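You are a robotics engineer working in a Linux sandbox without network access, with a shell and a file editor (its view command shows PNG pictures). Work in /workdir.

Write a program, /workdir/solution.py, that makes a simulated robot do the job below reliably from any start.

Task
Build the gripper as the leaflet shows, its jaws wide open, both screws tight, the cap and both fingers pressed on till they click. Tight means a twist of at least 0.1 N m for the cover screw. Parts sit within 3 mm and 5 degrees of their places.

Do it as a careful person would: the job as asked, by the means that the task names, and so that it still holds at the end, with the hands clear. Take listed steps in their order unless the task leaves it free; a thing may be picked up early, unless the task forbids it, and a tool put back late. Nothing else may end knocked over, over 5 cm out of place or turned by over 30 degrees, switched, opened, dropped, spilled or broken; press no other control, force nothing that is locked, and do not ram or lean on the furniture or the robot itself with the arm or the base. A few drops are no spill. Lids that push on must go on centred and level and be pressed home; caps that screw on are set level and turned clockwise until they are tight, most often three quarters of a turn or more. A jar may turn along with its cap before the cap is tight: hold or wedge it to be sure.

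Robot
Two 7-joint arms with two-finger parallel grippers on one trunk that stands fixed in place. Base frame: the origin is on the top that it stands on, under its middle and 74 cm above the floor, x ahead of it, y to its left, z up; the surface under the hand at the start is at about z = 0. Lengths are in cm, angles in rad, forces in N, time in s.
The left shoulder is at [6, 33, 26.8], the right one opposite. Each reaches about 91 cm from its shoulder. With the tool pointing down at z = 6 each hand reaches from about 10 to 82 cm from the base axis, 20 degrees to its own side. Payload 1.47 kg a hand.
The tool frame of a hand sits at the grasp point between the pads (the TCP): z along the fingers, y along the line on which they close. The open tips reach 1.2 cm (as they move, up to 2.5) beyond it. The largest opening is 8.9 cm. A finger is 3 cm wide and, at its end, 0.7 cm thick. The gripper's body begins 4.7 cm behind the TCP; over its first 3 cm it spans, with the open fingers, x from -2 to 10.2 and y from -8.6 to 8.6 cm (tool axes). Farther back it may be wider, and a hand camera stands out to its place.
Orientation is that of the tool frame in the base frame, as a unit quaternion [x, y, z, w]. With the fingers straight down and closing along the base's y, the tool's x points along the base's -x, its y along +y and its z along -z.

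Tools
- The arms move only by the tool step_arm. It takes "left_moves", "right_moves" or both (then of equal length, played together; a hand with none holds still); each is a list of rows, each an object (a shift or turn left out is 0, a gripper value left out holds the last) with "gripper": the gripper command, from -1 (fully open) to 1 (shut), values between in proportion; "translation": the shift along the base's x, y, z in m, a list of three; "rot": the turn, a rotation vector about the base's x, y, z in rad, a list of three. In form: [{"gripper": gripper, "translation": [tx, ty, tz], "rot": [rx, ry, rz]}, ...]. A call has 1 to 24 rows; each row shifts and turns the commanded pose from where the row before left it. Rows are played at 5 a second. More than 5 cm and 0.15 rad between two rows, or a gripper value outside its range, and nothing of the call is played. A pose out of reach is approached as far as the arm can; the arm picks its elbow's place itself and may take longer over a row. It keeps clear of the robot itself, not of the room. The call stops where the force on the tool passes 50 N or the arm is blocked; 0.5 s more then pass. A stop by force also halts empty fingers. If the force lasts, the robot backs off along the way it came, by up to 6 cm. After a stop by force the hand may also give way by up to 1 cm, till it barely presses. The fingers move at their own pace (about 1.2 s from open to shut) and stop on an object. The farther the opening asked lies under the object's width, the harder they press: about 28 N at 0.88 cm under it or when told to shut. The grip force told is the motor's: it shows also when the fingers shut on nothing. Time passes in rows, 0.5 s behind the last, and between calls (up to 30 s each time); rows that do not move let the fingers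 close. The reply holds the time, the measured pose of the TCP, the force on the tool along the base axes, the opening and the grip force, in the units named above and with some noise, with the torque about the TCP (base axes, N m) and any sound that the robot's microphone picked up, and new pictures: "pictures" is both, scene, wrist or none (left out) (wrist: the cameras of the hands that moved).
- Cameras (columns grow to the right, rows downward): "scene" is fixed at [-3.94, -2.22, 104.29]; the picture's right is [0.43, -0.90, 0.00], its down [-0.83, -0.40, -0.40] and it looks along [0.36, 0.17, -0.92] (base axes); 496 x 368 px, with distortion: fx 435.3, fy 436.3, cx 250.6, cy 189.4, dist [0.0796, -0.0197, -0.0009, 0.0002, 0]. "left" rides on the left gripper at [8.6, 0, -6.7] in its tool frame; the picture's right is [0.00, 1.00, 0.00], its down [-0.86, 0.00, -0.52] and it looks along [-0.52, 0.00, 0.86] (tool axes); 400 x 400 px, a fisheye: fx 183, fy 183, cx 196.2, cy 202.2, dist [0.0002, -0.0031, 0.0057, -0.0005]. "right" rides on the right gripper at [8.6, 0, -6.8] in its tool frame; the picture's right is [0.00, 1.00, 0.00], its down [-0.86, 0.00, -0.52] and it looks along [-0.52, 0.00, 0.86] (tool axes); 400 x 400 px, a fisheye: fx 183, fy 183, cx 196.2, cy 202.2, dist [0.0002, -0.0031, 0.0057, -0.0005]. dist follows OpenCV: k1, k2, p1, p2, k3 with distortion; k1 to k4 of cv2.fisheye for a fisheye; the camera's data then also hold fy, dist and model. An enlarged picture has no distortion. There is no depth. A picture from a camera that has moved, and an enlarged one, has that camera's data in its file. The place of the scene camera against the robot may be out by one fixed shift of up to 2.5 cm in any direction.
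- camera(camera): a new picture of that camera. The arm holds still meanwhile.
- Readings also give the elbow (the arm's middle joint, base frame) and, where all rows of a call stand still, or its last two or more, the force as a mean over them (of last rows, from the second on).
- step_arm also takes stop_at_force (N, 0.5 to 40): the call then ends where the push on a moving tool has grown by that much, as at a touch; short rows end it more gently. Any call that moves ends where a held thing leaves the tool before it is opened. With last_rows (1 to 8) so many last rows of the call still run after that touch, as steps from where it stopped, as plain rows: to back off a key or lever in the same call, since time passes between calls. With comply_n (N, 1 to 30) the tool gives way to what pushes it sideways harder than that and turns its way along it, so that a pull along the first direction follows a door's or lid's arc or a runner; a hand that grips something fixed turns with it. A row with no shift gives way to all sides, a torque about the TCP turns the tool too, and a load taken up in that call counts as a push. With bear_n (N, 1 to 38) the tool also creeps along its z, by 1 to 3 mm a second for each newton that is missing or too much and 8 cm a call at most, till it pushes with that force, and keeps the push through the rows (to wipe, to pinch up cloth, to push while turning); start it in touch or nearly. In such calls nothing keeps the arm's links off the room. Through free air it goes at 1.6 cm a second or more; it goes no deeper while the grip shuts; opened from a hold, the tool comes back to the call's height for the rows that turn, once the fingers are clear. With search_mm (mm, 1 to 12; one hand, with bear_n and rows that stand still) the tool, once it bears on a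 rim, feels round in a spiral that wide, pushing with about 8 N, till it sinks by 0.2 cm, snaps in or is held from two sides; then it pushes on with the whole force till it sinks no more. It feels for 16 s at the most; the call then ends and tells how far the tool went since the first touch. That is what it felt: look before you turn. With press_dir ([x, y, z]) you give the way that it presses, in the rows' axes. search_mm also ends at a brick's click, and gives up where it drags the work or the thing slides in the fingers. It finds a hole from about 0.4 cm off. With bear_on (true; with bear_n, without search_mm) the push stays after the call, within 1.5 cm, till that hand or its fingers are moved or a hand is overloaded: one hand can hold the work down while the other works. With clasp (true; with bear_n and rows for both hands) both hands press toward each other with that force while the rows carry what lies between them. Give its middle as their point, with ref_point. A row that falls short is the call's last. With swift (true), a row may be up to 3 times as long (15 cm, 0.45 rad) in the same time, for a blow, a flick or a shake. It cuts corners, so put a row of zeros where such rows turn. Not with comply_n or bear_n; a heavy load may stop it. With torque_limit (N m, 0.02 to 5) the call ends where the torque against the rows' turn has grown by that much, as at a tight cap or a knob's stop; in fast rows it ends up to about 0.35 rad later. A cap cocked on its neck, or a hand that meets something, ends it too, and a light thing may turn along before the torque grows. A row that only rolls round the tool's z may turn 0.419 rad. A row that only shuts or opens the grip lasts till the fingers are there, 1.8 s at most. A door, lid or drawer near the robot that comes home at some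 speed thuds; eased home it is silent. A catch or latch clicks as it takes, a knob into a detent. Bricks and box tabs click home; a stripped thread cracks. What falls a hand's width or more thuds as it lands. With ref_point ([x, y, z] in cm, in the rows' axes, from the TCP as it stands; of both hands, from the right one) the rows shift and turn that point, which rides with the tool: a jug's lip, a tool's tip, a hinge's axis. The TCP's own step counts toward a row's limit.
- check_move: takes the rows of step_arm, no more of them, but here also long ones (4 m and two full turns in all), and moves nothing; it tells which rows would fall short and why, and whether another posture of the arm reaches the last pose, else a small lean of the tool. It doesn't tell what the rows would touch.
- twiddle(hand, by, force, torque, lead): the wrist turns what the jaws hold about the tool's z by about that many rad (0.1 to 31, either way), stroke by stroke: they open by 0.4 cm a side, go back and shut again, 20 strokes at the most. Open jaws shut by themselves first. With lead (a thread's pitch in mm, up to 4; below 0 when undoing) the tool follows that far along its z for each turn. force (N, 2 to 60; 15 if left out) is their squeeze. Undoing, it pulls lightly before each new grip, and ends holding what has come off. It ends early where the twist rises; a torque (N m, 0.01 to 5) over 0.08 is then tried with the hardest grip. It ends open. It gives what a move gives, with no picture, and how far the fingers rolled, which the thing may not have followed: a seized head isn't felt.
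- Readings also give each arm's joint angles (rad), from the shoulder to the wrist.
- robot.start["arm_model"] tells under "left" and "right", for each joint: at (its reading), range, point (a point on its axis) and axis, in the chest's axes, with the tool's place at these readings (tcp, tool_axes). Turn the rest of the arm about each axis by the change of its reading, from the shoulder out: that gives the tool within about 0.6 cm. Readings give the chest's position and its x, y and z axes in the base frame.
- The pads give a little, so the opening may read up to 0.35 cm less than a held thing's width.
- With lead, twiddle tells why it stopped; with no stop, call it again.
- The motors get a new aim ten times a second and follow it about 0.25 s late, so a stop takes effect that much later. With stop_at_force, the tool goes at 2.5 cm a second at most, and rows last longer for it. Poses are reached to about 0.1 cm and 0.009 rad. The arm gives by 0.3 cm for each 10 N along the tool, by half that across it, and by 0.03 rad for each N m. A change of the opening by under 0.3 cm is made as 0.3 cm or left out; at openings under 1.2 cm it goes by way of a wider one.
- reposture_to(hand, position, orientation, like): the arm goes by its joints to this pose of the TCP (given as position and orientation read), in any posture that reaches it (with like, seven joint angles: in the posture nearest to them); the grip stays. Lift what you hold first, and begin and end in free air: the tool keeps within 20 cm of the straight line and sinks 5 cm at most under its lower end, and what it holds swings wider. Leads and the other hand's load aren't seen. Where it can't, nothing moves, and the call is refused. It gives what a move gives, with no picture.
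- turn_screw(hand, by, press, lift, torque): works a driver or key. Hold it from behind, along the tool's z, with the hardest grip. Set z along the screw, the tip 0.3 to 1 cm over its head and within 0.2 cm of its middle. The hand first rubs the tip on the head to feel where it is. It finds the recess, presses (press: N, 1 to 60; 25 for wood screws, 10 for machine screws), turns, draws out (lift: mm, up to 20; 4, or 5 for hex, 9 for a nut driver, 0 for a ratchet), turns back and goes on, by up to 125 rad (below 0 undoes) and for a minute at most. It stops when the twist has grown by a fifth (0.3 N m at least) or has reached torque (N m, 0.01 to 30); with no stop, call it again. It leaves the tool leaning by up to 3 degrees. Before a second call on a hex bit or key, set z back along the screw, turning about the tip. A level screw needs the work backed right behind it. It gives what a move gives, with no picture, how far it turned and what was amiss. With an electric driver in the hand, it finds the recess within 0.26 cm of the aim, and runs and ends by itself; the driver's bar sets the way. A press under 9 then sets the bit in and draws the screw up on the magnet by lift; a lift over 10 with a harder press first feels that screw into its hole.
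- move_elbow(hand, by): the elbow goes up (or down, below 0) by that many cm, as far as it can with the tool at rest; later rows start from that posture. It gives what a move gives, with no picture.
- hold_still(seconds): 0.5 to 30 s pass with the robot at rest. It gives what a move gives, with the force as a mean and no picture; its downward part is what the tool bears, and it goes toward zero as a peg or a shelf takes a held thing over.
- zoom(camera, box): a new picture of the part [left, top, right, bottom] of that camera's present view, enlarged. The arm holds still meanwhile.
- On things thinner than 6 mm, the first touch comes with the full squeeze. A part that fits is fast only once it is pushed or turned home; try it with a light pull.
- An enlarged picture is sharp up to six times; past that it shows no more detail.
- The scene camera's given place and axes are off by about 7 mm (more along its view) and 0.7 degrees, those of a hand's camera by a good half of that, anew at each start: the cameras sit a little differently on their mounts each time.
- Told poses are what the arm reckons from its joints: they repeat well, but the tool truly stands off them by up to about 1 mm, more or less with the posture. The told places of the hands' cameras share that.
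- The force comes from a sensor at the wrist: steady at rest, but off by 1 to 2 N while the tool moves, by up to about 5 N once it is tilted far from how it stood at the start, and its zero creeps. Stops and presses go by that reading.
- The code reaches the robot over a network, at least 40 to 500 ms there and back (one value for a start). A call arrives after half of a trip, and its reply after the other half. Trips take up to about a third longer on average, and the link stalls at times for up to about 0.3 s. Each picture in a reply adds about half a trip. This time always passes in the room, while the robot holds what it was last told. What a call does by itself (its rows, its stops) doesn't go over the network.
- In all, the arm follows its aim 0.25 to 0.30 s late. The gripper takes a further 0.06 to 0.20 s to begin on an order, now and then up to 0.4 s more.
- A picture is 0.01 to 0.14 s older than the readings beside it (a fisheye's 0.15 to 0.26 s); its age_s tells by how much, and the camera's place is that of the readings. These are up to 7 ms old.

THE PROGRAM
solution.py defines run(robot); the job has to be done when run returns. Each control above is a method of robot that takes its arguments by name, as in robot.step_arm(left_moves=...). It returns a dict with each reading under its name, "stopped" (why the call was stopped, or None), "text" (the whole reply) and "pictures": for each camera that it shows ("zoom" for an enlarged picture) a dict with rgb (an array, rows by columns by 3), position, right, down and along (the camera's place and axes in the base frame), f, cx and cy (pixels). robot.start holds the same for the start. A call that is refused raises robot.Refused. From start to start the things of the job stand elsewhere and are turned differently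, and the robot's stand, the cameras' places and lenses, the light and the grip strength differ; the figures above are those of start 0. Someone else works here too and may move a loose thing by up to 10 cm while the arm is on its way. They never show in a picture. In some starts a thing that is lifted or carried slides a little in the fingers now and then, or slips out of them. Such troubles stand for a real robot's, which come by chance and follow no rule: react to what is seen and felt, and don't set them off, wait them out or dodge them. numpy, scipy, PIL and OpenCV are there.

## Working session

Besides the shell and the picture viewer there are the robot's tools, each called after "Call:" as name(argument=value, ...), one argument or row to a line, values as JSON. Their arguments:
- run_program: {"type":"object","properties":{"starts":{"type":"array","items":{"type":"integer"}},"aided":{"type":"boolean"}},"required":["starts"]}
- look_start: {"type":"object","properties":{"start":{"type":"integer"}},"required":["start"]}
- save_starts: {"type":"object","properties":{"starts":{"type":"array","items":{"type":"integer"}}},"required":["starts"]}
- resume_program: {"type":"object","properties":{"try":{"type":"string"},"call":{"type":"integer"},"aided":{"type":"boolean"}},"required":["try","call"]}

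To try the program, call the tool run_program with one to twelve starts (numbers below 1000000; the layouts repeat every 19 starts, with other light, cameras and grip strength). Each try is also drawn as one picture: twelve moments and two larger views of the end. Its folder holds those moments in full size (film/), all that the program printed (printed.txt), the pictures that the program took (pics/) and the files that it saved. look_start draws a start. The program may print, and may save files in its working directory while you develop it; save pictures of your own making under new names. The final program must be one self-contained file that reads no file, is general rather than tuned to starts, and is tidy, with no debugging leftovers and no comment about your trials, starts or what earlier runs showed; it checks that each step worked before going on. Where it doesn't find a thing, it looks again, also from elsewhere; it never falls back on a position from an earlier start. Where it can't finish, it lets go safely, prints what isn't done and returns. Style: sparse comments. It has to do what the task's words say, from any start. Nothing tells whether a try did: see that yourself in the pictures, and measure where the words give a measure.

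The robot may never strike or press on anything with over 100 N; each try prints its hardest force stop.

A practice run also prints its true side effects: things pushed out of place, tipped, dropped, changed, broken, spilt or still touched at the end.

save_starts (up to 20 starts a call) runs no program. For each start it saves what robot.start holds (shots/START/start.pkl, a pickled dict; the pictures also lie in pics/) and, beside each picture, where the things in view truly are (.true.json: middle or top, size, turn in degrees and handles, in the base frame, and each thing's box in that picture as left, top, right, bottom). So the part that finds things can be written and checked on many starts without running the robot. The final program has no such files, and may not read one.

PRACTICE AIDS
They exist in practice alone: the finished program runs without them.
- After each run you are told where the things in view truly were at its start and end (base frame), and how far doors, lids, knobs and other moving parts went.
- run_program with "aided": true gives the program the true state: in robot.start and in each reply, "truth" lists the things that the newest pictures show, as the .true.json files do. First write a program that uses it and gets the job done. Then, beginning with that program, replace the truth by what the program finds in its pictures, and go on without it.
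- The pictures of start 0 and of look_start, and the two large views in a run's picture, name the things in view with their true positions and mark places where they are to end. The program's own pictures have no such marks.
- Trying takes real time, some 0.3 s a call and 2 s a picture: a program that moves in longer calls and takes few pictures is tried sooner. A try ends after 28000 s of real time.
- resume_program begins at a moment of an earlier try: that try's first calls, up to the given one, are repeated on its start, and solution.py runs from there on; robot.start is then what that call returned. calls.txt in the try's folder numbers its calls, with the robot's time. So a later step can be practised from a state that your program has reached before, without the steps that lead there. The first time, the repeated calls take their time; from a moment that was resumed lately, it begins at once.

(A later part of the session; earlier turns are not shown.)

View /workdir/v/m0.png

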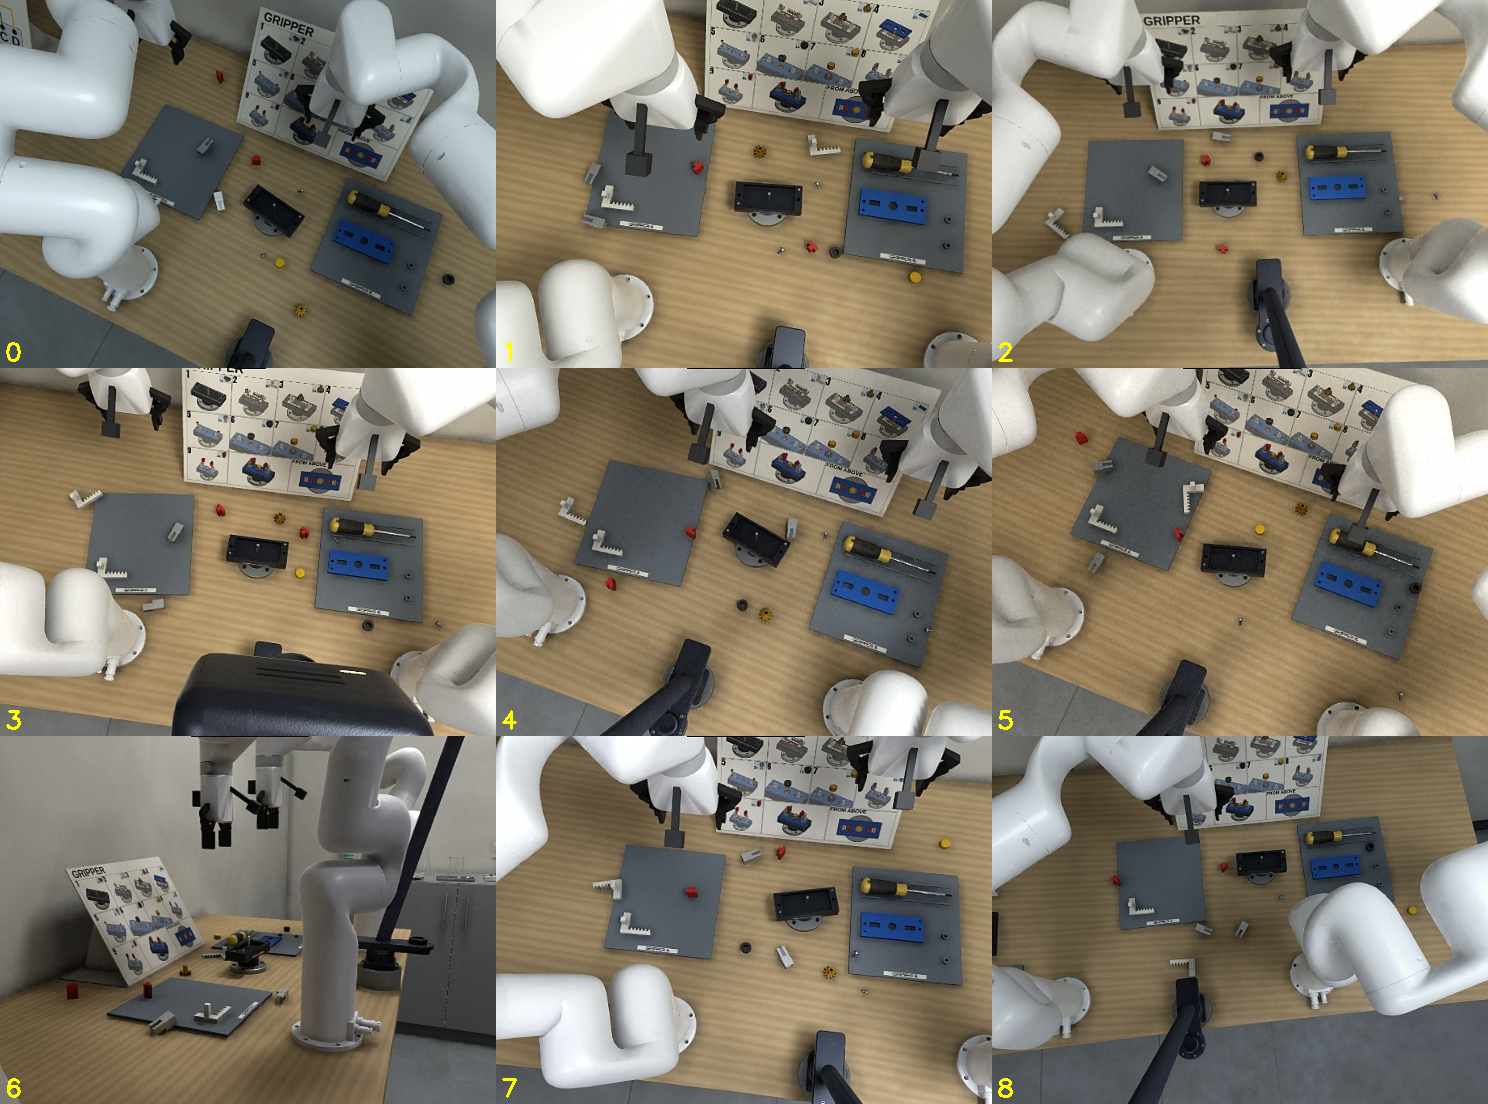

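View /workdir/v/m1.png

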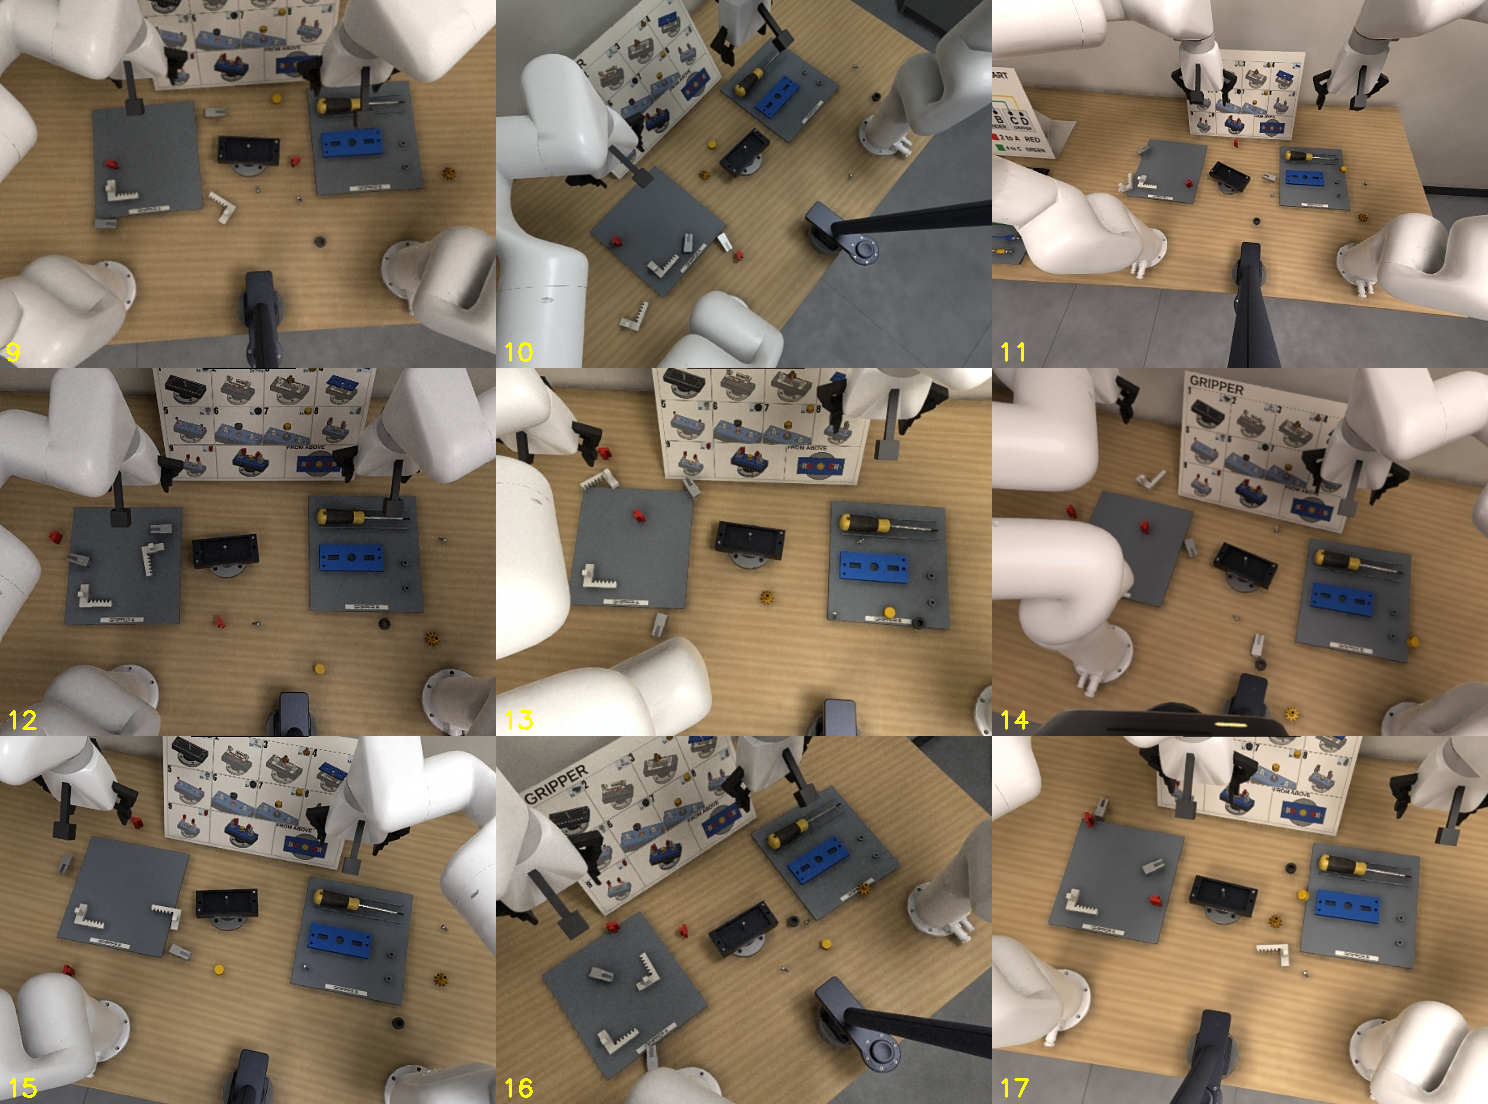

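```bash
cd /workdir; cat > lib0.py <<'E'
import numpy as np, cv2, pickle, json
from scipy.spatial.transform import Rotation as Rot

def down(yaw=0.0, pitch=0.0):
    R0=np.diag([-1.,1,-1])
    return Rot.from_euler('z',yaw).as_matrix()@R0@Rot.from_euler('y',pitch).as_matrix()

class B:
    def __init__(s,robot):
        s.r=robot; s.last=dict(robot.start); s.n=0
    def upd(s,rep):
        s.last.update(rep); return rep
    def pose(s,h):
        return np.array(s.last[h+'_position'],float), Rot.from_quat(s.last[h+'_orientation']).as_matrix()
    def go(s,h,p=None,R=None,grip=None,step=4.5,rstep=0.14,**kw):
        p0,R0=s.pose(h)
        p=p0 if p is None else np.array(p,float); R=R0 if R is None else R
        rv=Rot.from_matrix(R@R0.T).as_rotvec(); d=p-p0
        n=max(1,int(np.ceil(max(np.linalg.norm(d)/step,np.linalg.norm(rv)/rstep))))
        row={'translation':list(d/n/100),'rot':list(rv/n)}
        if grip is not None: row['gripper']=grip
        while n>0:
            k=min(n,24); n-=k
            rep=s.upd(s.r.step_arm(**{h+'_moves':[row]*k},**kw))
            if rep['stopped']: print('stopped',rep['stopped']); break
        return rep
    def save(s,name,pic):
        cv2.imwrite(name+'.png',pic['rgb'][...,::-1])
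        pickle.dump(pic,open(name+'.pkl','wb'))
    def cam(s,c,name):
        rep=s.upd(s.r.camera(camera=c)); p=rep['pictures'][c]; s.save(name,p); return p
    def zoom(s,c,box,name):
        rep=s.upd(s.r.zoom(camera=c,box=[int(round(b)) for b in box])); p=rep['pictures']['zoom']; s.save(name,p); return p

def project(pic,P):
    P=np.atleast_2d(np.array(P,float))-pic['position']
    x,y,z=P@pic['right'],P@pic['down'],P@pic['along']
    fy=pic.get('fy',pic['f']); m=pic.get('model')
    if m=='fisheye':
        r=np.hypot(x,y)+1e-12; t=np.arctan2(r,z); k=pic['dist']
        td=t*(1+k[0]*t**2+k[1]*t**4+k[2]*t**6+k[3]*t**8)
        u,v=x/r*td,y/r*td
    else:
        u,v=x/z,y/z
        if m=='radial':
            k1,k2,p1,p2,k3=pic['dist']; r2=u*u+v*v; g=1+k1*r2+k2*r2**2+k3*r2**3
            u,v=u*g+2*p1*u*v+p2*(r2+2*u*u), v*g+p1*(r2+2*v*v)+2*p2*u*v
    return np.c_[pic['f']*u+pic['cx'],fy*v+pic['cy']]
E
cat lib0.py > solution.py; cat >> solution.py <<'E'
def run(robot):
    b=B(robot)
    print(robot.start.keys())
    r=b.go('right',[50,7.4,24],down(0,-0.15))
    print(r['text'])
    p=b.cam('right','leaf')
    # leaflet plane guess
    k=0
    for row,(x,z) in enumerate([(63.5,19),(59.5,12),(55.5,5)]):
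        for y in (22.5,12.5,2.5,-7.5):
            pass
    b.go('right',[45,7.4,24],down(0,0.0))
    p=b.cam('right','leaf2')
    z=b.zoom('right',[100,150,300,350],'z0')
    print({k:(v.shape if k=='rgb' else v) for k,v in z.items()})
    z=b.zoom('right',[160,200,230,270],'z1')
    print({k:(v.shape if k=='rgb' else v) for k,v in z.items()})
    z=b.zoom('right',[160,200,260,240],'z2')
    print({k:(v.shape if k=='rgb' else v) for k,v in z.items()})
    print(b.last['text'])
    b.go('right',[35,-25,35],down(0,0.0))
    b.cam('scene','sc')
    z=b.zoom('scene',[236,4,435,182],'z3')
    print({k:(v.shape if k=='rgb' else v) for k,v in z.items()})
E
```

```text
(no output)
```

Call:
run_program(
  starts=[0],
  aided=true,
)

```text
start 0: the program ran to its end; ended at 9 s after 10 calls; force stops 0; side effects: none; picture: runs/003_start0/film.png
truly, at the start (base frame, cm): gripper body middle [32.1, 8.5, 4.4], turned -102.0 degrees; toothed slide middle [29.8, 42.0, 2.6], turned -90.0 degrees; red finger pad middle [44.1, 18.5, 1.6], turned -158.0 degrees; toothed slide middle [21.5, 38.0, 2.2], turned -11.0 degrees; red finger pad middle [63.6, 38.5, 1.6], turned 138.0 degrees; brass pinion middle [14.6, -6.0, 1.3], turned -56.0 degrees; blue slotted cover middle [35.3, -13.5, 1.3], turned -90.0 degrees; flanged bush middle [34.9, -33.5, 0.8], turned 73.0 degrees; gripper finger middle [30.0, 22.2, 1.1], turned -112.0 degrees; gripper finger middle [41.9, 31.9, 1.9], turned -12.0 degrees; yellow shaft cap middle [22.3, 2.4, 0.7], turned 144.0 degrees; cover screw middle [41.4, 5.0, 0.4], turned 129.0 degrees; cover screw middle [22.6, 6.4, 0.4], turned -37.0 degrees; gripper leaflet middle [62.3, 7.4, 13.3], turned -90.0 degrees; cross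 screwdriver middle [44.3, -16.5, 2.4], turned -90.0 degrees; jaw board middle [36.8, 36.5, 0.5], turned -90.0 degrees
truly, at the end (base frame, cm): gripper body middle [32.1, 8.5, 4.4], turned -102.0 degrees; toothed slide middle [29.8, 42.0, 2.6], turned -90.0 degrees; red finger pad middle [44.1, 18.5, 1.6], turned -158.0 degrees; toothed slide middle [21.5, 38.0, 2.2], turned -11.0 degrees; red finger pad middle [63.6, 38.5, 1.6], turned 138.0 degrees; brass pinion middle [14.6, -6.0, 1.3], turned -56.0 degrees; blue slotted cover middle [35.3, -13.5, 1.3], turned -90.0 degrees; flanged bush middle [34.9, -33.5, 0.8], turned 73.0 degrees; gripper finger middle [30.0, 22.2, 1.1], turned -112.0 degrees; gripper finger middle [41.9, 31.9, 1.9], turned -12.0 degrees; yellow shaft cap middle [22.3, 2.4, 0.7], turned 144.0 degrees; cover screw middle [41.4, 5.0, 0.4], turned 129.0 degrees; cover screw middle [22.6, 6.4, 0.4], turned -37.0 degrees; jaw board middle [36.8, 36.5, 0.5], turned -90.0 degrees; cross screwdriver middle [44.3, -16.5, 2.4], turned -90.0 degrees; cover board middle [36.8, -16.5, 0.9], turned -90.0 degrees
dict_keys(['stopped', 'text', 'time', 'left_position', 'left_orientation', 'left_wrist_force', 'left_torque', 'left_finger_gap', 'left_finger_force', 'left_joint angles', 'left_elbow', 'right_position', 'right_orientation', 'right_wrist_force', 'right_torque', 'right_finger_gap', 'right_finger_force', 'right_joint angles', 'right_elbow', 'chest position', 'chest axes', 'truth', 'pictures', 'arm_model'])
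time: 1.1
left_position: [44.67, 40.77, 31.54]
left_orientation: [0.0, 1.0, -0.001, 0.0]
left_wrist_force: [0.1, 0.1, -0.1]
left_torque: [-0.01, 0.01, 0.0]
left_finger_gap: 8.87
left_finger_force: 0.0
left_joint angles: [-1.138, -0.429, 0.77, 2.075, 0.3, 1.393, 2.67]
left_elbow: [5.6, 23.49, 55.0]
right_position: [50.09, 7.44, 24.07]
right_orientation: [0.002, 0.997, -0.001, 0.076]
right_wrist_force: [0.3, -0.1, 0.4]
right_torque: [0.02, 0.03, -0.01]
right_finger_gap: 8.87
right_finger_force: 0.0
right_joint angles: [0.656, 0.347, 0.147, 1.588, -0.178, 1.11, -2.274]
right_elbow: [17.31, -23.32, 52.58]
right joints allow a turn about the tool's z of: [5.585, -0.873]
chest position: [-0.01, 0.0, 26.79]
chest axes: [[1.0, 0.0, 0.0], [0.0, 1.0, 0.0], [0.0, 0.0, 1.0]]
{'position': array([36.34,  7.24, 30.7 ]), 'right': array([-0.0045,  1.    ,  0.0063]), 'down': array([8.563e-01, 6.000e-04, 5.164e-01]), 'along': array([ 0.5164,  0.0078, -0.8563]), 'f': 242.6, 'cx': 189.8, 'cy': 90.4, 'age_s': 0.162, 'rgb': (400, 400, 3)}
{'position': array([36.34,  7.24, 30.7 ]), 'right': array([-0.0045,  1.    ,  0.0062]), 'down': array([8.563e-01, 7.000e-04, 5.164e-01]), 'along': array([ 0.5164,  0.0077, -0.8562]), 'f': 984.9, 'cx': 207.1, 'cy': 11.7, 'age_s': 0.179, 'rgb': (400, 400, 3)}
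{'position': array([36.34,  7.24, 30.7 ]), 'right': array([-0.0045,  1.    ,  0.0062]), 'down': array([8.562e-01, 7.000e-04, 5.165e-01]), 'along': array([ 0.5165,  0.0077, -0.8562]), 'f': 698.9, 'cx': 141.8, 'cy': 127.9, 'age_s': 0.156, 'rgb': (400, 400, 3)}
3.82 times; it has an f, cx and cy of its own
{'position': array([ -3.94,  -2.22, 104.29]), 'right': array([ 0.4309, -0.9024,  0.    ]), 'down': array([-0.829 , -0.3958, -0.3951]), 'along': array([ 0.3566,  0.1703, -0.9186]), 'f': 916.8, 'cx': 71.7, 'cy': 384.0, 'age_s': 0.027, 'rgb': (369, 496, 3)}
```

```bash
cd /workdir; ls -R runs/003_start0 | head -80; cat runs/003_start0/calls.txt; cat > mt.py <<'E'
import sys,cv2,numpy as np
def mont(files,out,cols=3,scale=1.0,label=True):
    ims=[cv2.imread(f) if isinstance(f,str) else f for f in files]
    ims=[cv2.resize(i,None,fx=scale,fy=scale,interpolation=cv2.INTER_CUBIC if scale>1 else cv2.INTER_AREA) for i in ims]
    H=max(i.shape[0] for i in ims);W=max(i.shape[1] for i in ims)
    rows=(len(ims)+cols-1)//cols
    o=np.zeros((rows*H,cols*W,3),np.uint8)
    for k,i in enumerate(ims):
        if label and isinstance(files[k],str): cv2.putText(i,files[k].split('/')[-1][:-4],(3,14),0,0.45,(0,255,0),1)
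        o[k//cols*H:k//cols*H+i.shape[0],k%cols*W:k%cols*W+i.shape[1]]=i
    cv2.imwrite(out,o)
if __name__=='__main__':
    mont(sys.argv[4:],sys.argv[1],int(sys.argv[2]),float(sys.argv[3]))
E
d=runs/003_start0; python3 mt.py v/a.png 3 1 $(find $d -maxdepth 2 -name 'leaf*.png' -o -maxdepth 2 -name 'z?.png' | sort)
```

```text
runs/003_start0:
calls.txt
film
film.png
leaf.pkl
leaf.png
leaf2.pkl
leaf2.png
pics
printed.txt
sc.pkl
sc.png
solution.py
z0.pkl
z0.png
z1.pkl
z1.png
z2.pkl
z2.png
z3.pkl
z3.png

runs/003_start0/film:
00_0s.png
01_0s.png
02_8s.png
03_8s.png
04_8s.png
05_8s.png
06_8s.png
07_8s.png
08_8s.png
09_8s.png
10_9s.png
11_9s.png

runs/003_start0/pics:
000_left.json
000_left.png
000_right.json
000_right.png
000_scene.json
000_scene.png
002_right.json
002_right.png
004_right.json
004_right.png
005_zoom.json
005_zoom.png
006_zoom.json
006_zoom.png
007_zoom.json
007_zoom.png
010_scene.json
010_scene.png
011_zoom.json
011_zoom.png
1 1.1 s step_arm
2 1.4 s camera
3 2.8 s step_arm
4 3.0 s camera
5 3.5 s zoom
6 3.9 s zoom
7 4.3 s zoom
8 7.6 s step_arm
9 8.0 s camera
10 8.4 s zoom
```

View /workdir/v/a.png

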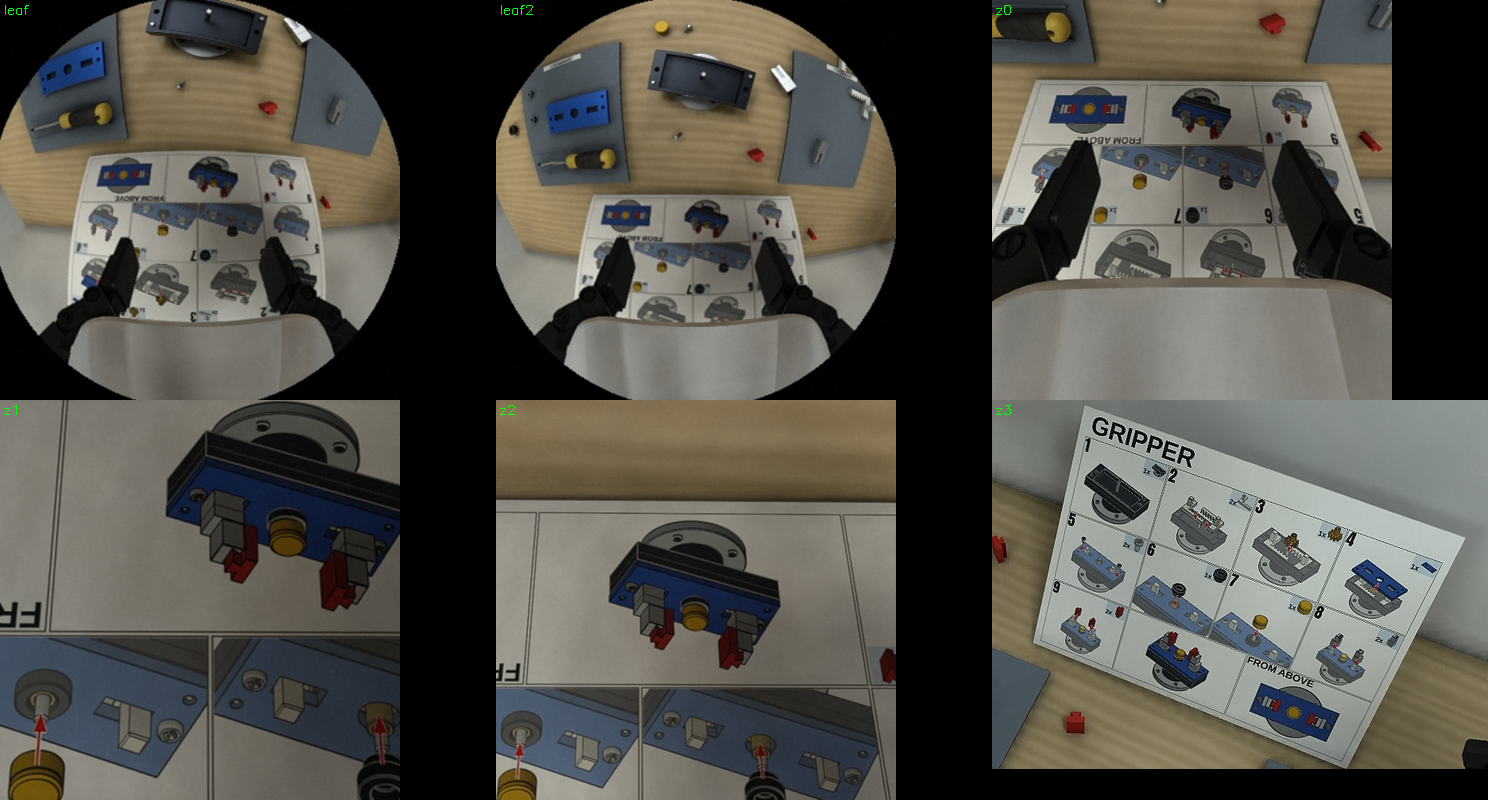

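```bash
cd /workdir; cat >> lib0.py <<'E'

def rays(pic,uv):
    uv=np.atleast_2d(np.array(uv,float))
    u=(uv[:,0]-pic['cx'])/pic['f']; v=(uv[:,1]-pic['cy'])/pic.get('fy',pic['f']); m=pic.get('model')
    if m=='fisheye':
        td=np.hypot(u,v)+1e-12; t=td.copy(); k=pic['dist']
        for _ in range(8): t=td/(1+k[0]*t**2+k[1]*t**4+k[2]*t**6+k[3]*t**8)
        d=np.c_[u/td*np.sin(t),v/td*np.sin(t),np.cos(t)]
    else:
        if m=='radial':
            k1,k2,p1,p2,k3=pic['dist']; x,y=u.copy(),v.copy()
            for _ in range(10):
                r2=x*x+y*y; g=1+k1*r2+k2*r2**2+k3*r2**3
                x,y=(u-2*p1*x*y-p2*(r2+2*x*x))/g,(v-p1*(r2+2*y*y)-2*p2*x*y)/g
            u,v=x,y
        d=np.c_[u,v,np.ones_like(u)]; d/=np.linalg.norm(d,axis=1)[:,None]
    return d@np.array([pic['right'],pic['down'],pic['along']])
def onplane(pic,uv,z):
    d=rays(pic,uv); return pic['position']+d*((z-pic['position'][2])/d[:,2])[:,None]
CAM=np.array([8.6,0,-6.75]); CAX=np.array([-0.517,0,0.856])
def view_pose(P,yaw,pitch,dist,off=0.0):
    R=down(yaw,pitch); ax=Rot.from_euler('y',off).as_matrix()@CAX
    return np.array(P)-R@ax*dist-R@CAM,R
def campic(b,h):
    p,R=b.pose(h); q=dict(b.r.start['pictures'][h]); 
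    R0=Rot.from_quat(b.r.start[h+'_orientation']).as_matrix(); p0=np.array(b.r.start[h+'_position'])
    T=R@R0.T
    q['position']=p+T@(q['position']-p0)
    for k in ('right','down','along'): q[k]=T@q[k]
    return q
def zoom_at(b,h,P,half,name):
    q=campic(b,h); uv=project(q,P)[0]; d=np.linalg.norm(np.array(P)-q['position'])
    r=max(33,half/d*q['f'])
    return b.zoom(h,[uv[0]-r,uv[1]-r,uv[0]+r,uv[1]+r],name)
E
python3 - <<'E'
import sys; sys.path.insert(0,'/workdir')
from lib0 import *
p=pickle.load(open('/workdir/runs/003_start0/z3.pkl','rb'))
print(onplane(p,[(41,240),(355,367)],0), onplane(p,[(93,6),(473,137)],26.5))
p=pickle.load(open('/workdir/runs/003_start0/z0.pkl','rb'))
print(onplane(p,[(44,81),(335,81)],0))
E
cat lib0.py > solution.py; cat >> solution.py <<'E'
def run(robot):
    b=B(robot)
    k=0
    for row,t in enumerate([0.74,0.45,0.16]):
        for y in (22.9,12.6,2.3,-8.0):
            P=np.array([52.7+t*17.5,y,t*26.5])
            p,R=view_pose(P,0,0.42,27,0.1)
            r=b.go('right',p,R)
            print(p,b.pose('right')[0])
            zoom_at(b,'right',P,5.8,'p%02d'%k); k+=1
E
```

```text
[[ 53.57558823  29.76376855   0.        ]
 [ 53.86853509 -13.80301676   0.        ]] [[ 68.98227664  29.95057925  26.5       ]
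 [ 69.67428228 -13.52827811  26.5       ]]
[[ 5.32903403e+01 -1.34527910e+01  0.00000000e+00]
 [ 5.32472248e+01  2.85722336e+01  3.55271368e-15]]
```

```bash
cd /workdir; sed -i 's/52.7+t\*17.5/53.3+t*15.5/' solution.py
```

```text
(no output)
```

Call:
run_program(
  starts=[0],
  aided=true,
)

```text
start 0: the program ran to its end; ended at 19 s after 24 calls; force stops 0; side effects: none; picture: runs/004_start0/film.png
truly, at the start (base frame, cm): gripper body middle [32.1, 8.5, 4.4], turned -102.0 degrees; toothed slide middle [29.8, 42.0, 2.6], turned -90.0 degrees; red finger pad middle [44.1, 18.5, 1.6], turned -158.0 degrees; toothed slide middle [21.5, 38.0, 2.2], turned -11.0 degrees; red finger pad middle [63.6, 38.5, 1.6], turned 138.0 degrees; brass pinion middle [14.6, -6.0, 1.3], turned -56.0 degrees; blue slotted cover middle [35.3, -13.5, 1.3], turned -90.0 degrees; flanged bush middle [34.9, -33.5, 0.8], turned 73.0 degrees; gripper finger middle [30.0, 22.2, 1.1], turned -112.0 degrees; gripper finger middle [41.9, 31.9, 1.9], turned -12.0 degrees; yellow shaft cap middle [22.3, 2.4, 0.7], turned 144.0 degrees; cover screw middle [41.4, 5.0, 0.4], turned 129.0 degrees; cover screw middle [22.6, 6.4, 0.4], turned -37.0 degrees; gripper leaflet middle [62.3, 7.4, 13.3], turned -90.0 degrees; cross screwdriver middle [44.3, -16.5, 2.4], turned -90.0 degrees; jaw board middle [36.8, 36.5, 0.5], turned -90.0 degrees
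truly, at the end (base frame, cm): gripper body middle [32.1, 8.5, 4.4], turned -102.0 degrees; toothed slide middle [29.8, 42.0, 2.6], turned -90.0 degrees; red finger pad middle [44.1, 18.5, 1.6], turned -158.0 degrees; toothed slide middle [21.5, 38.0, 2.2], turned -11.0 degrees; red finger pad middle [63.6, 38.5, 1.6], turned 138.0 degrees; brass pinion middle [14.6, -6.0, 1.3], turned -56.0 degrees; blue slotted cover middle [35.3, -13.5, 1.3], turned -90.0 degrees; flanged bush middle [34.9, -33.5, 0.8], turned 73.0 degrees; gripper finger middle [30.0, 22.2, 1.1], turned -112.0 degrees; gripper finger middle [41.9, 31.9, 1.9], turned -12.0 degrees; yellow shaft cap middle [22.3, 2.4, 0.7], turned 144.0 degrees; cover screw middle [41.4, 5.0, 0.4], turned 129.0 degrees; cover screw middle [22.6, 6.4, 0.4], turned -37.0 degrees; gripper leaflet middle [62.3, 7.4, 13.3], turned -90.0 degrees; cross screwdriver middle [44.3, -16.5, 2.4], turned -90.0 degrees; jaw board middle [36.8, 36.5, 0.5], turned -90.0 degrees
[69.24018765 22.9        36.93289648] [53.53  9.14 29.78]
[69.24018765 12.6        36.93289648] [53.5   9.12 29.79]
[69.24018765  2.3        36.93289648] [53.59  8.91 29.8 ]
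[69.24018765 -8.         36.93289648] [53.67  8.73 29.77]
[64.74518765 22.9        29.24789648] [53.69  8.7  29.78]
[64.74518765 12.6        29.24789648] [53.69  8.7  29.78]
[64.74518765  2.3        29.24789648] [53.73  8.6  29.76]
[64.74518765 -8.         29.24789648] [54.16  7.71 29.68]
[60.25018765 22.9        21.56289648] [54.15  7.81 29.62]
[60.25018765 12.6        21.56289648] [54.16  7.77 29.37]
[60.25018765  2.3        21.56289648] [54.3   7.48 29.06]
[60.25018765 -8.         21.56289648] [60.11 -8.16 21.36]
```

```bash
cd /workdir; sed -i 's/view_pose(P,0,0.42,27,0.1)/view_pose(P,0,-0.5,25,-0.15)/; s/print(p,b.pose(.right.)\[0\])/print(p,b.pose("right")[0],r["text"].split("\\n")[-1][:200])/' solution.py; tail -12 solution.py
```

```text
    r=max(33,half/d*q['f'])
    return b.zoom(h,[uv[0]-r,uv[1]-r,uv[0]+r,uv[1]+r],name)
def run(robot):
    b=B(robot)
    k=0
    for row,t in enumerate([0.74,0.45,0.16]):
        for y in (22.9,12.6,2.3,-8.0):
            P=np.array([53.3+t*15.5,y,t*26.5])
            p,R=view_pose(P,0,-0.5,25,-0.15)
            r=b.go('right',p,R)
            print(p,b.pose("right")[0],r["text"].split("\n")[-1][:200])
            zoom_at(b,'right',P,5.8,'p%02d'%k); k+=1
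```

Call:
run_program(
  starts=[0],
  aided=true,
)

```text
start 0: the program ran to its end; ended at 28 s after 24 calls; force stops 0; side effects: none; picture: runs/005_start0/film.png
truly, at the start (base frame, cm): gripper body middle [32.1, 8.5, 4.4], turned -102.0 degrees; toothed slide middle [29.8, 42.0, 2.6], turned -90.0 degrees; red finger pad middle [44.1, 18.5, 1.6], turned -158.0 degrees; toothed slide middle [21.5, 38.0, 2.2], turned -11.0 degrees; red finger pad middle [63.6, 38.5, 1.6], turned 138.0 degrees; brass pinion middle [14.6, -6.0, 1.3], turned -56.0 degrees; blue slotted cover middle [35.3, -13.5, 1.3], turned -90.0 degrees; flanged bush middle [34.9, -33.5, 0.8], turned 73.0 degrees; gripper finger middle [30.0, 22.2, 1.1], turned -112.0 degrees; gripper finger middle [41.9, 31.9, 1.9], turned -12.0 degrees; yellow shaft cap middle [22.3, 2.4, 0.7], turned 144.0 degrees; cover screw middle [41.4, 5.0, 0.4], turned 129.0 degrees; cover screw middle [22.6, 6.4, 0.4], turned -37.0 degrees; gripper leaflet middle [62.3, 7.4, 13.3], turned -90.0 degrees; cross screwdriver middle [44.3, -16.5, 2.4], turned -90.0 degrees; jaw board middle [36.8, 36.5, 0.5], turned -90.0 degrees
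truly, at the end (base frame, cm): gripper body middle [32.1, 8.5, 4.4], turned -102.0 degrees; toothed slide middle [29.8, 42.0, 2.6], turned -90.0 degrees; red finger pad middle [44.1, 18.5, 1.6], turned -158.0 degrees; toothed slide middle [21.5, 38.0, 2.2], turned -11.0 degrees; red finger pad middle [63.6, 38.5, 1.6], turned 138.0 degrees; brass pinion middle [14.6, -6.0, 1.3], turned -56.0 degrees; blue slotted cover middle [35.3, -13.5, 1.3], turned -90.0 degrees; flanged bush middle [34.9, -33.5, 0.8], turned 73.0 degrees; gripper finger middle [30.0, 22.2, 1.1], turned -112.0 degrees; gripper finger middle [41.9, 31.9, 1.9], turned -12.0 degrees; yellow shaft cap middle [22.3, 2.4, 0.7], turned 144.0 degrees; cover screw middle [41.4, 5.0, 0.4], turned 129.0 degrees; cover screw middle [22.6, 6.4, 0.4], turned -37.0 degrees; cross screwdriver middle [44.3, -16.5, 2.4], turned -90.0 degrees; cover board middle [36.8, -16.5, 0.9], turned -90.0 degrees; gripper leaflet middle [62.3, 7.4, 13.3], turned -90.0 degrees
[52.31296024 22.9        27.02353633] [52.37 22.93 27.05] chest axes: [[1.0, 0.0, 0.0], [0.0, 1.0, 0.0], [0.0, 0.0, 1.0]]
[52.31296024 12.6        27.02353633] [52.25 12.61 27.  ] chest axes: [[1.0, 0.0, 0.0], [0.0, 1.0, -0.0001], [0.0, 0.0001, 1.0]]
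[52.31296024  2.3        27.02353633] [52.23  2.29 27.08] chest axes: [[1.0, 0.0, 0.0], [0.0, 1.0, 0.0], [0.0, 0.0, 1.0]]
[52.31296024 -8.         27.02353633] [52.42 -8.   27.01] chest axes: [[1.0, -0.0001, 0.0], [0.0001, 1.0, 0.0], [0.0, 0.0, 1.0]]
[47.81796024 22.9        19.33853633] [47.84 22.89 19.31] chest axes: [[1.0, 0.0, 0.0], [0.0, 1.0, 0.0], [0.0, 0.0, 1.0]]
[47.81796024 12.6        19.33853633] [47.78 12.54 19.33] chest axes: [[1.0, 0.0, 0.0], [0.0, 1.0, 0.0], [0.0, 0.0, 1.0]]
[47.81796024  2.3        19.33853633] [47.72  2.28 19.34] chest axes: [[1.0, 0.0, 0.0], [0.0, 1.0, 0.0], [0.0, 0.0, 1.0]]
[47.81796024 -8.         19.33853633] [47.86 -7.93 19.35] chest axes: [[1.0, 0.0, 0.0], [0.0, 1.0, 0.0], [0.0, 0.0, 1.0]]
[43.32296024 22.9        11.65353633] [43.27 22.81 11.72] chest axes: [[1.0, 0.0, 0.0], [0.0, 1.0, 0.0], [0.0, 0.0, 1.0]]
[43.32296024 12.6        11.65353633] [43.28 12.71 11.55] chest axes: [[1.0, 0.0, 0.0], [0.0, 1.0, 0.0], [0.0, 0.0, 1.0]]
[43.32296024  2.3        11.65353633] [43.32  2.3  11.58] chest axes: [[1.0, 0.0, 0.0], [0.0, 1.0, 0.0], [0.0, 0.0, 1.0]]
[43.32296024 -8.         11.65353633] [43.36 -8.02 11.71] chest axes: [[1.0, 0.0, 0.0], [0.0, 1.0, 0.0], [0.0, 0.0, 1.0]]
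```

```bash
cd /workdir; python3 - <<'E'
import cv2,glob
from mt import mont
f=sorted(glob.glob('runs/005_start0/p??.png'))
ims=[cv2.rotate(cv2.imread(x),cv2.ROTATE_180) for x in f]
ims=[cv2.convertScaleAbs(i,alpha=1.4) for i in ims]
mont(ims[:6],'v/a.png',3,1.5); mont(ims[6:],'v/b.png',3,1.5)
E
```

```text
(no output)
```

View /workdir/v/a.png

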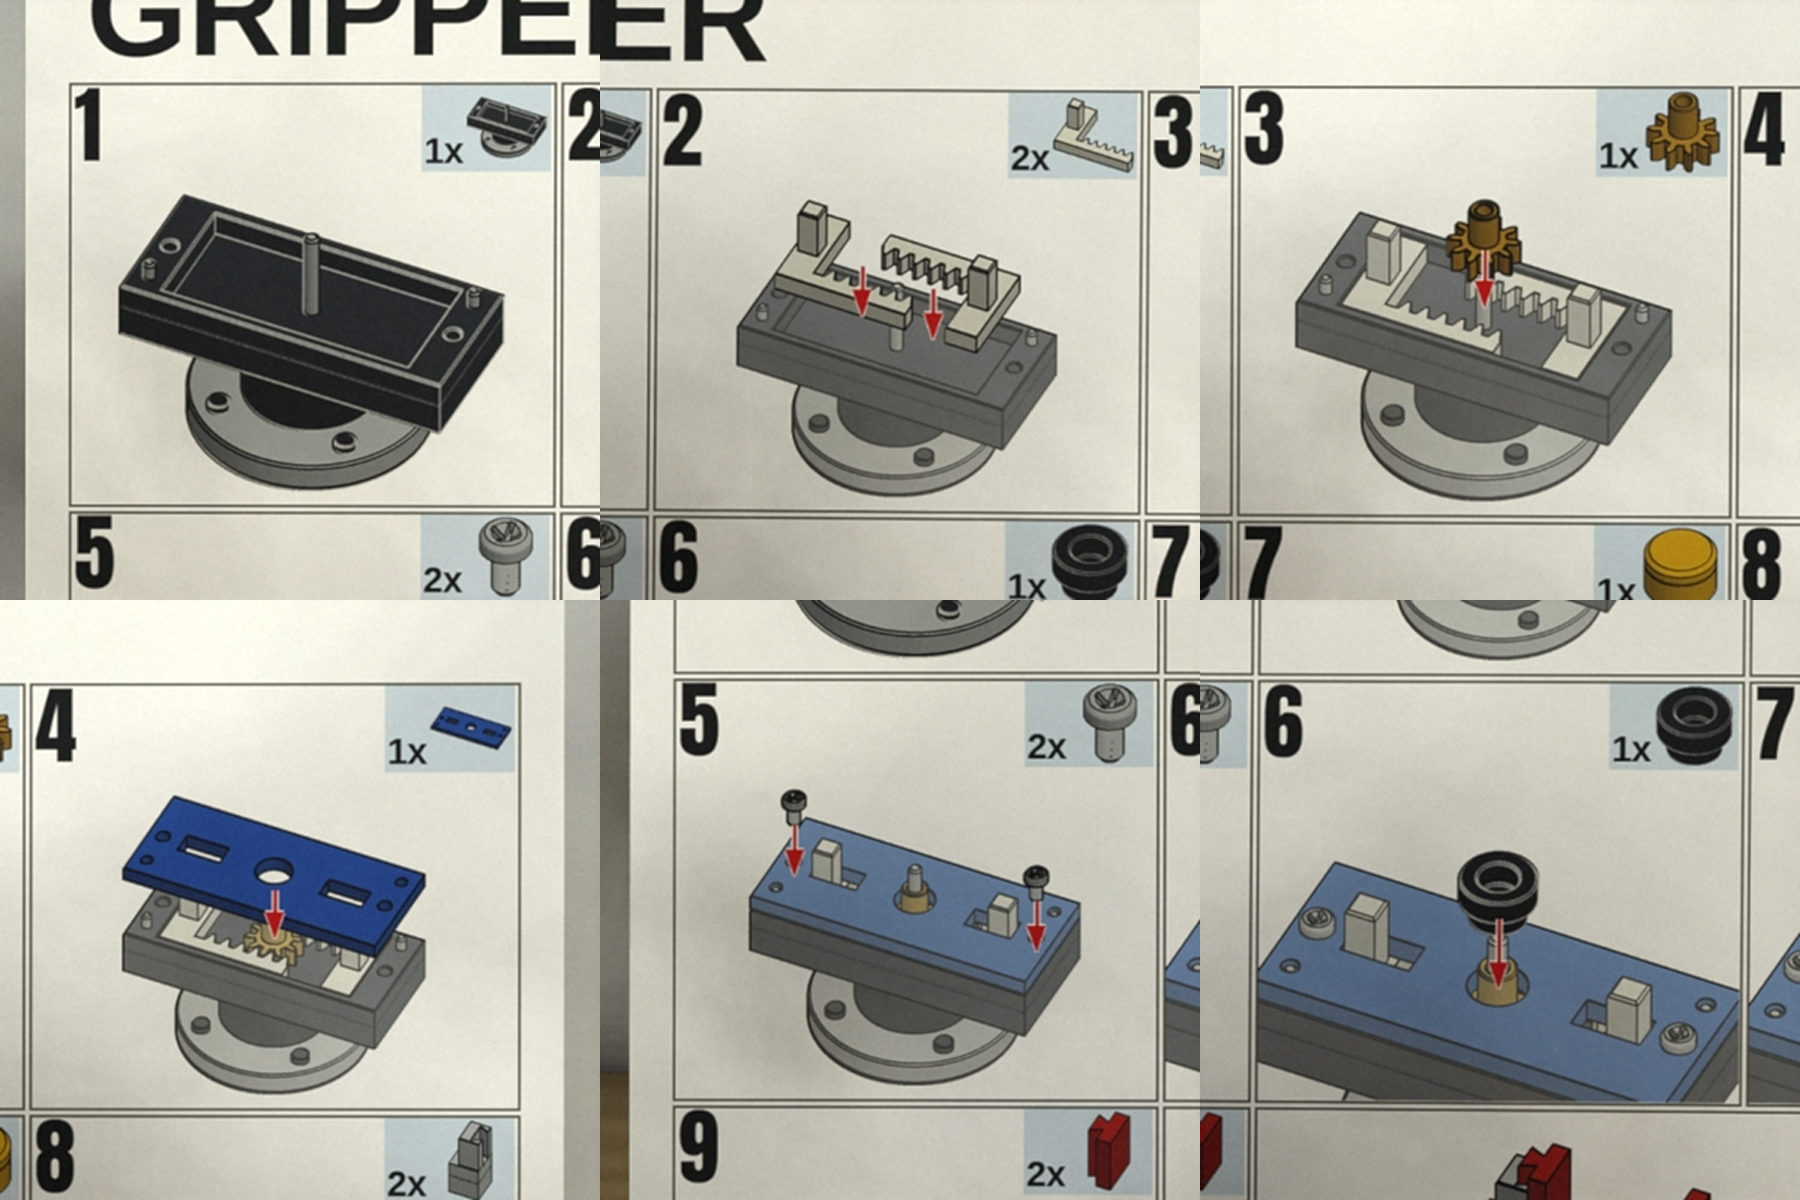

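View /workdir/v/b.png

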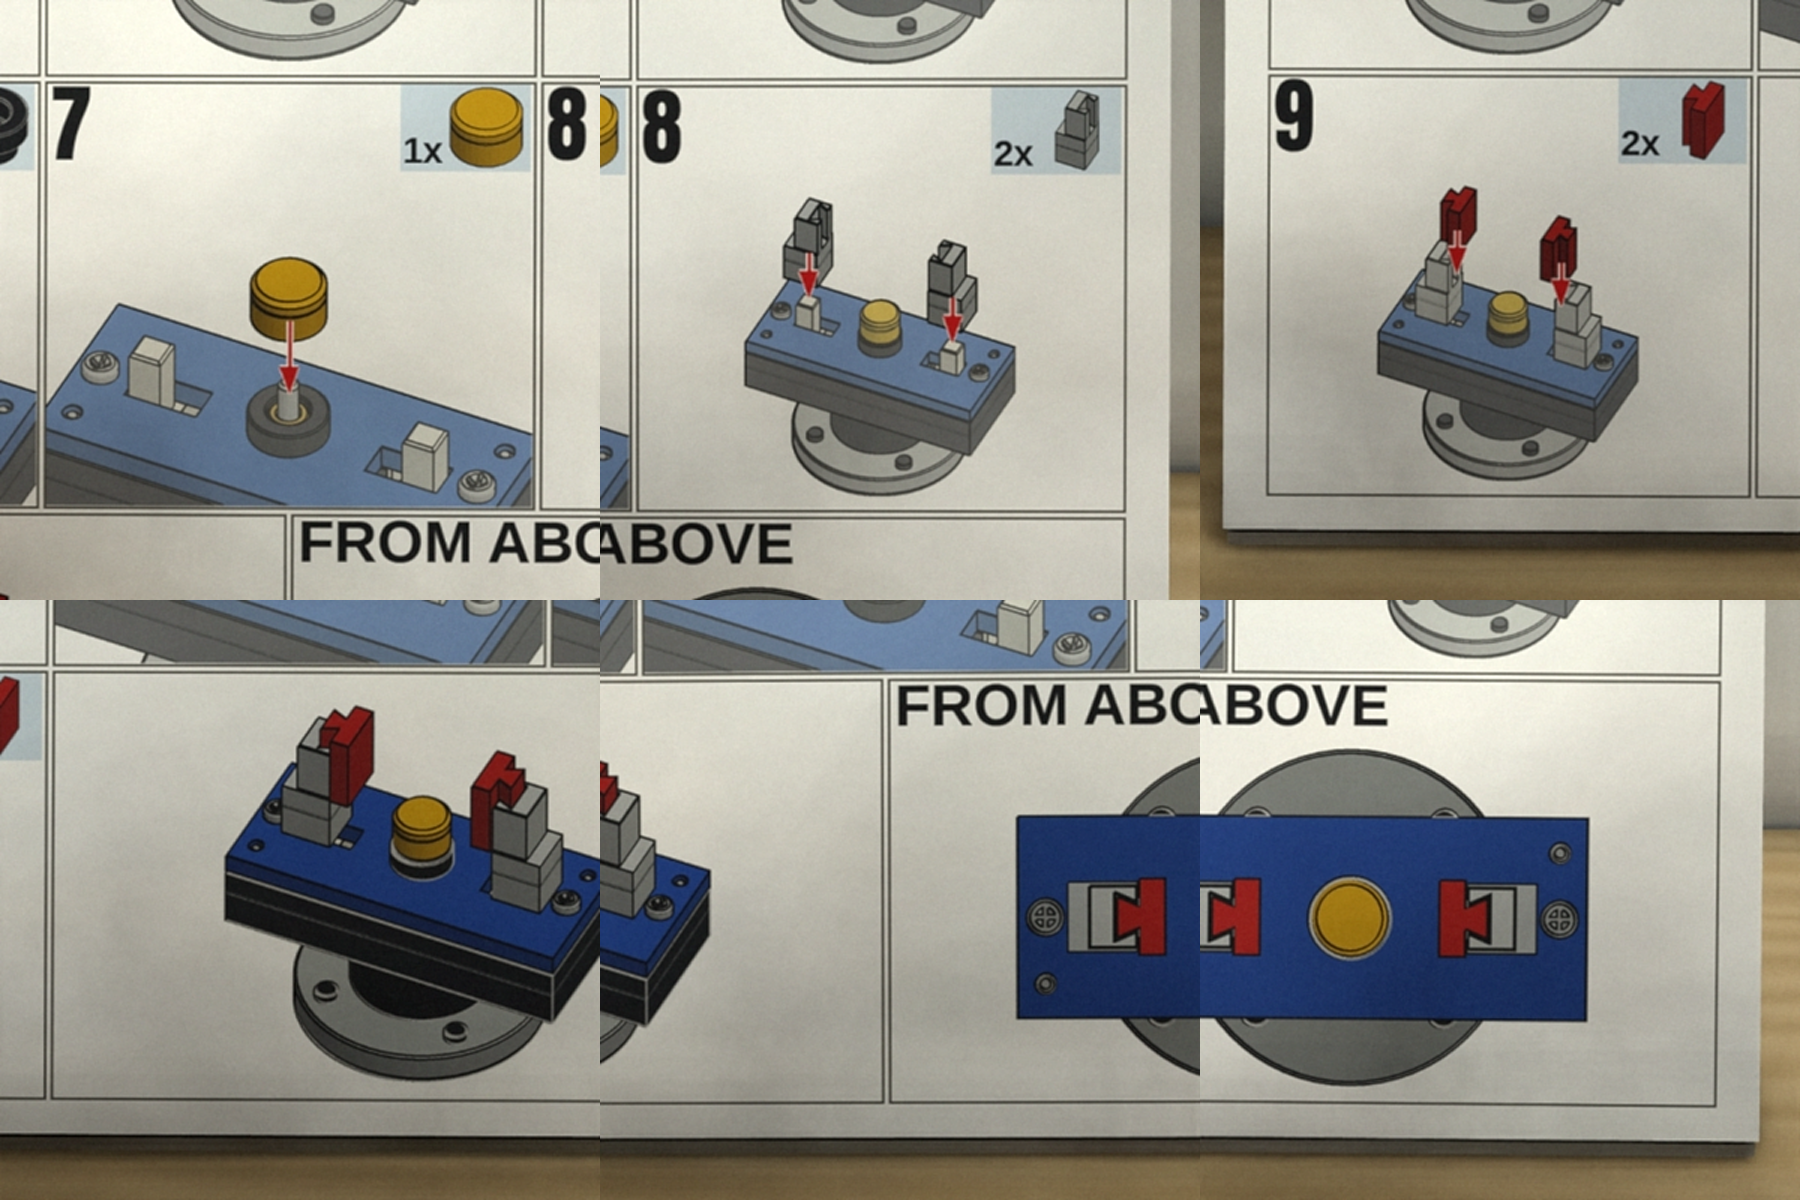

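```bash
cd /workdir; cat lib0.py > solution.py; cat >> solution.py <<'E'
def run(robot):
    b=B(robot)
    def views(h,name,P,half,dist,lst):
        for i,(yaw,pitch) in enumerate(lst):
            p,R=view_pose(P,yaw,pitch,dist,-0.1)
            r=b.go(h,p,R)
            print(name,np.round(p,1),b.pose(h)[0])
            zoom_at(b,h,P,half,'%s%d'%(name,i))
    L=[(0,0.63),(0,0),(1.2,0),(0.0,-0.3)]
    views('right','body',[32.1,8.5,6.5],7.5,22,L)
    views('right','bodyL',[33.1,13.5,6.5],3,18,L[:2])
    views('right','bodyC',[32.1,8.5,6.5],3,18,L[:2])
    b.go('right',[35,-10,20],down())
    views('right','cover',[35.3,-13.5,1.3],7.5,20,L[:3])
    views('right','driver',[44.3,-16.5,2.4],11,22,L[:2])
    views('right','tip',[44.3,-25.5,2.4],3,17,L[:2])
    views('right','holder',[30.3,-25.5,1.4],5,17,L[:2])
    views('right','bush',[34.9,-33.5,0.8],2,16,L[:3])
    b.go('right',[30,-10,20],down())
    views('right','screw',[41.4,5.0,.4],2,18,[(0,0.63),(1.2,0),(2,0)])
    b.go('right',[30,-10,20],down())
    views('right','cap',[22.3,2.4,.7],2,18,[(1.5,0.63),(1.5,0)])
    views('right','pinion',[14.6,-6,1.3],2,18,[(1.8,0.63),(1.8,0)])
    b.go('right',[35,-25,25],down())
    views('left','slide',[29.8,42,2.6],4,17,[(0,0.63),(0,0),(-1.3,0),(-2.3,0)])
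    views('left','finger',[41.9,31.9,1.9],3,16,[(0,0.63),(0,0),(-1.3,0),(-0.2,-0.4)])
    b.go('left',[40,25,20],down())
    views('left','fingerb',[30,22.2,1.1],3,16,[(-1.3,0.63),(-1.3,0),(-0.4,-0.3)])
    b.go('left',[40,25,20],down())
    views('left','pad',[44.1,18.5,1.6],2.5,16,[(-1,0.63),(-1,0),(0,0)])
E
```

```text
(no output)
```

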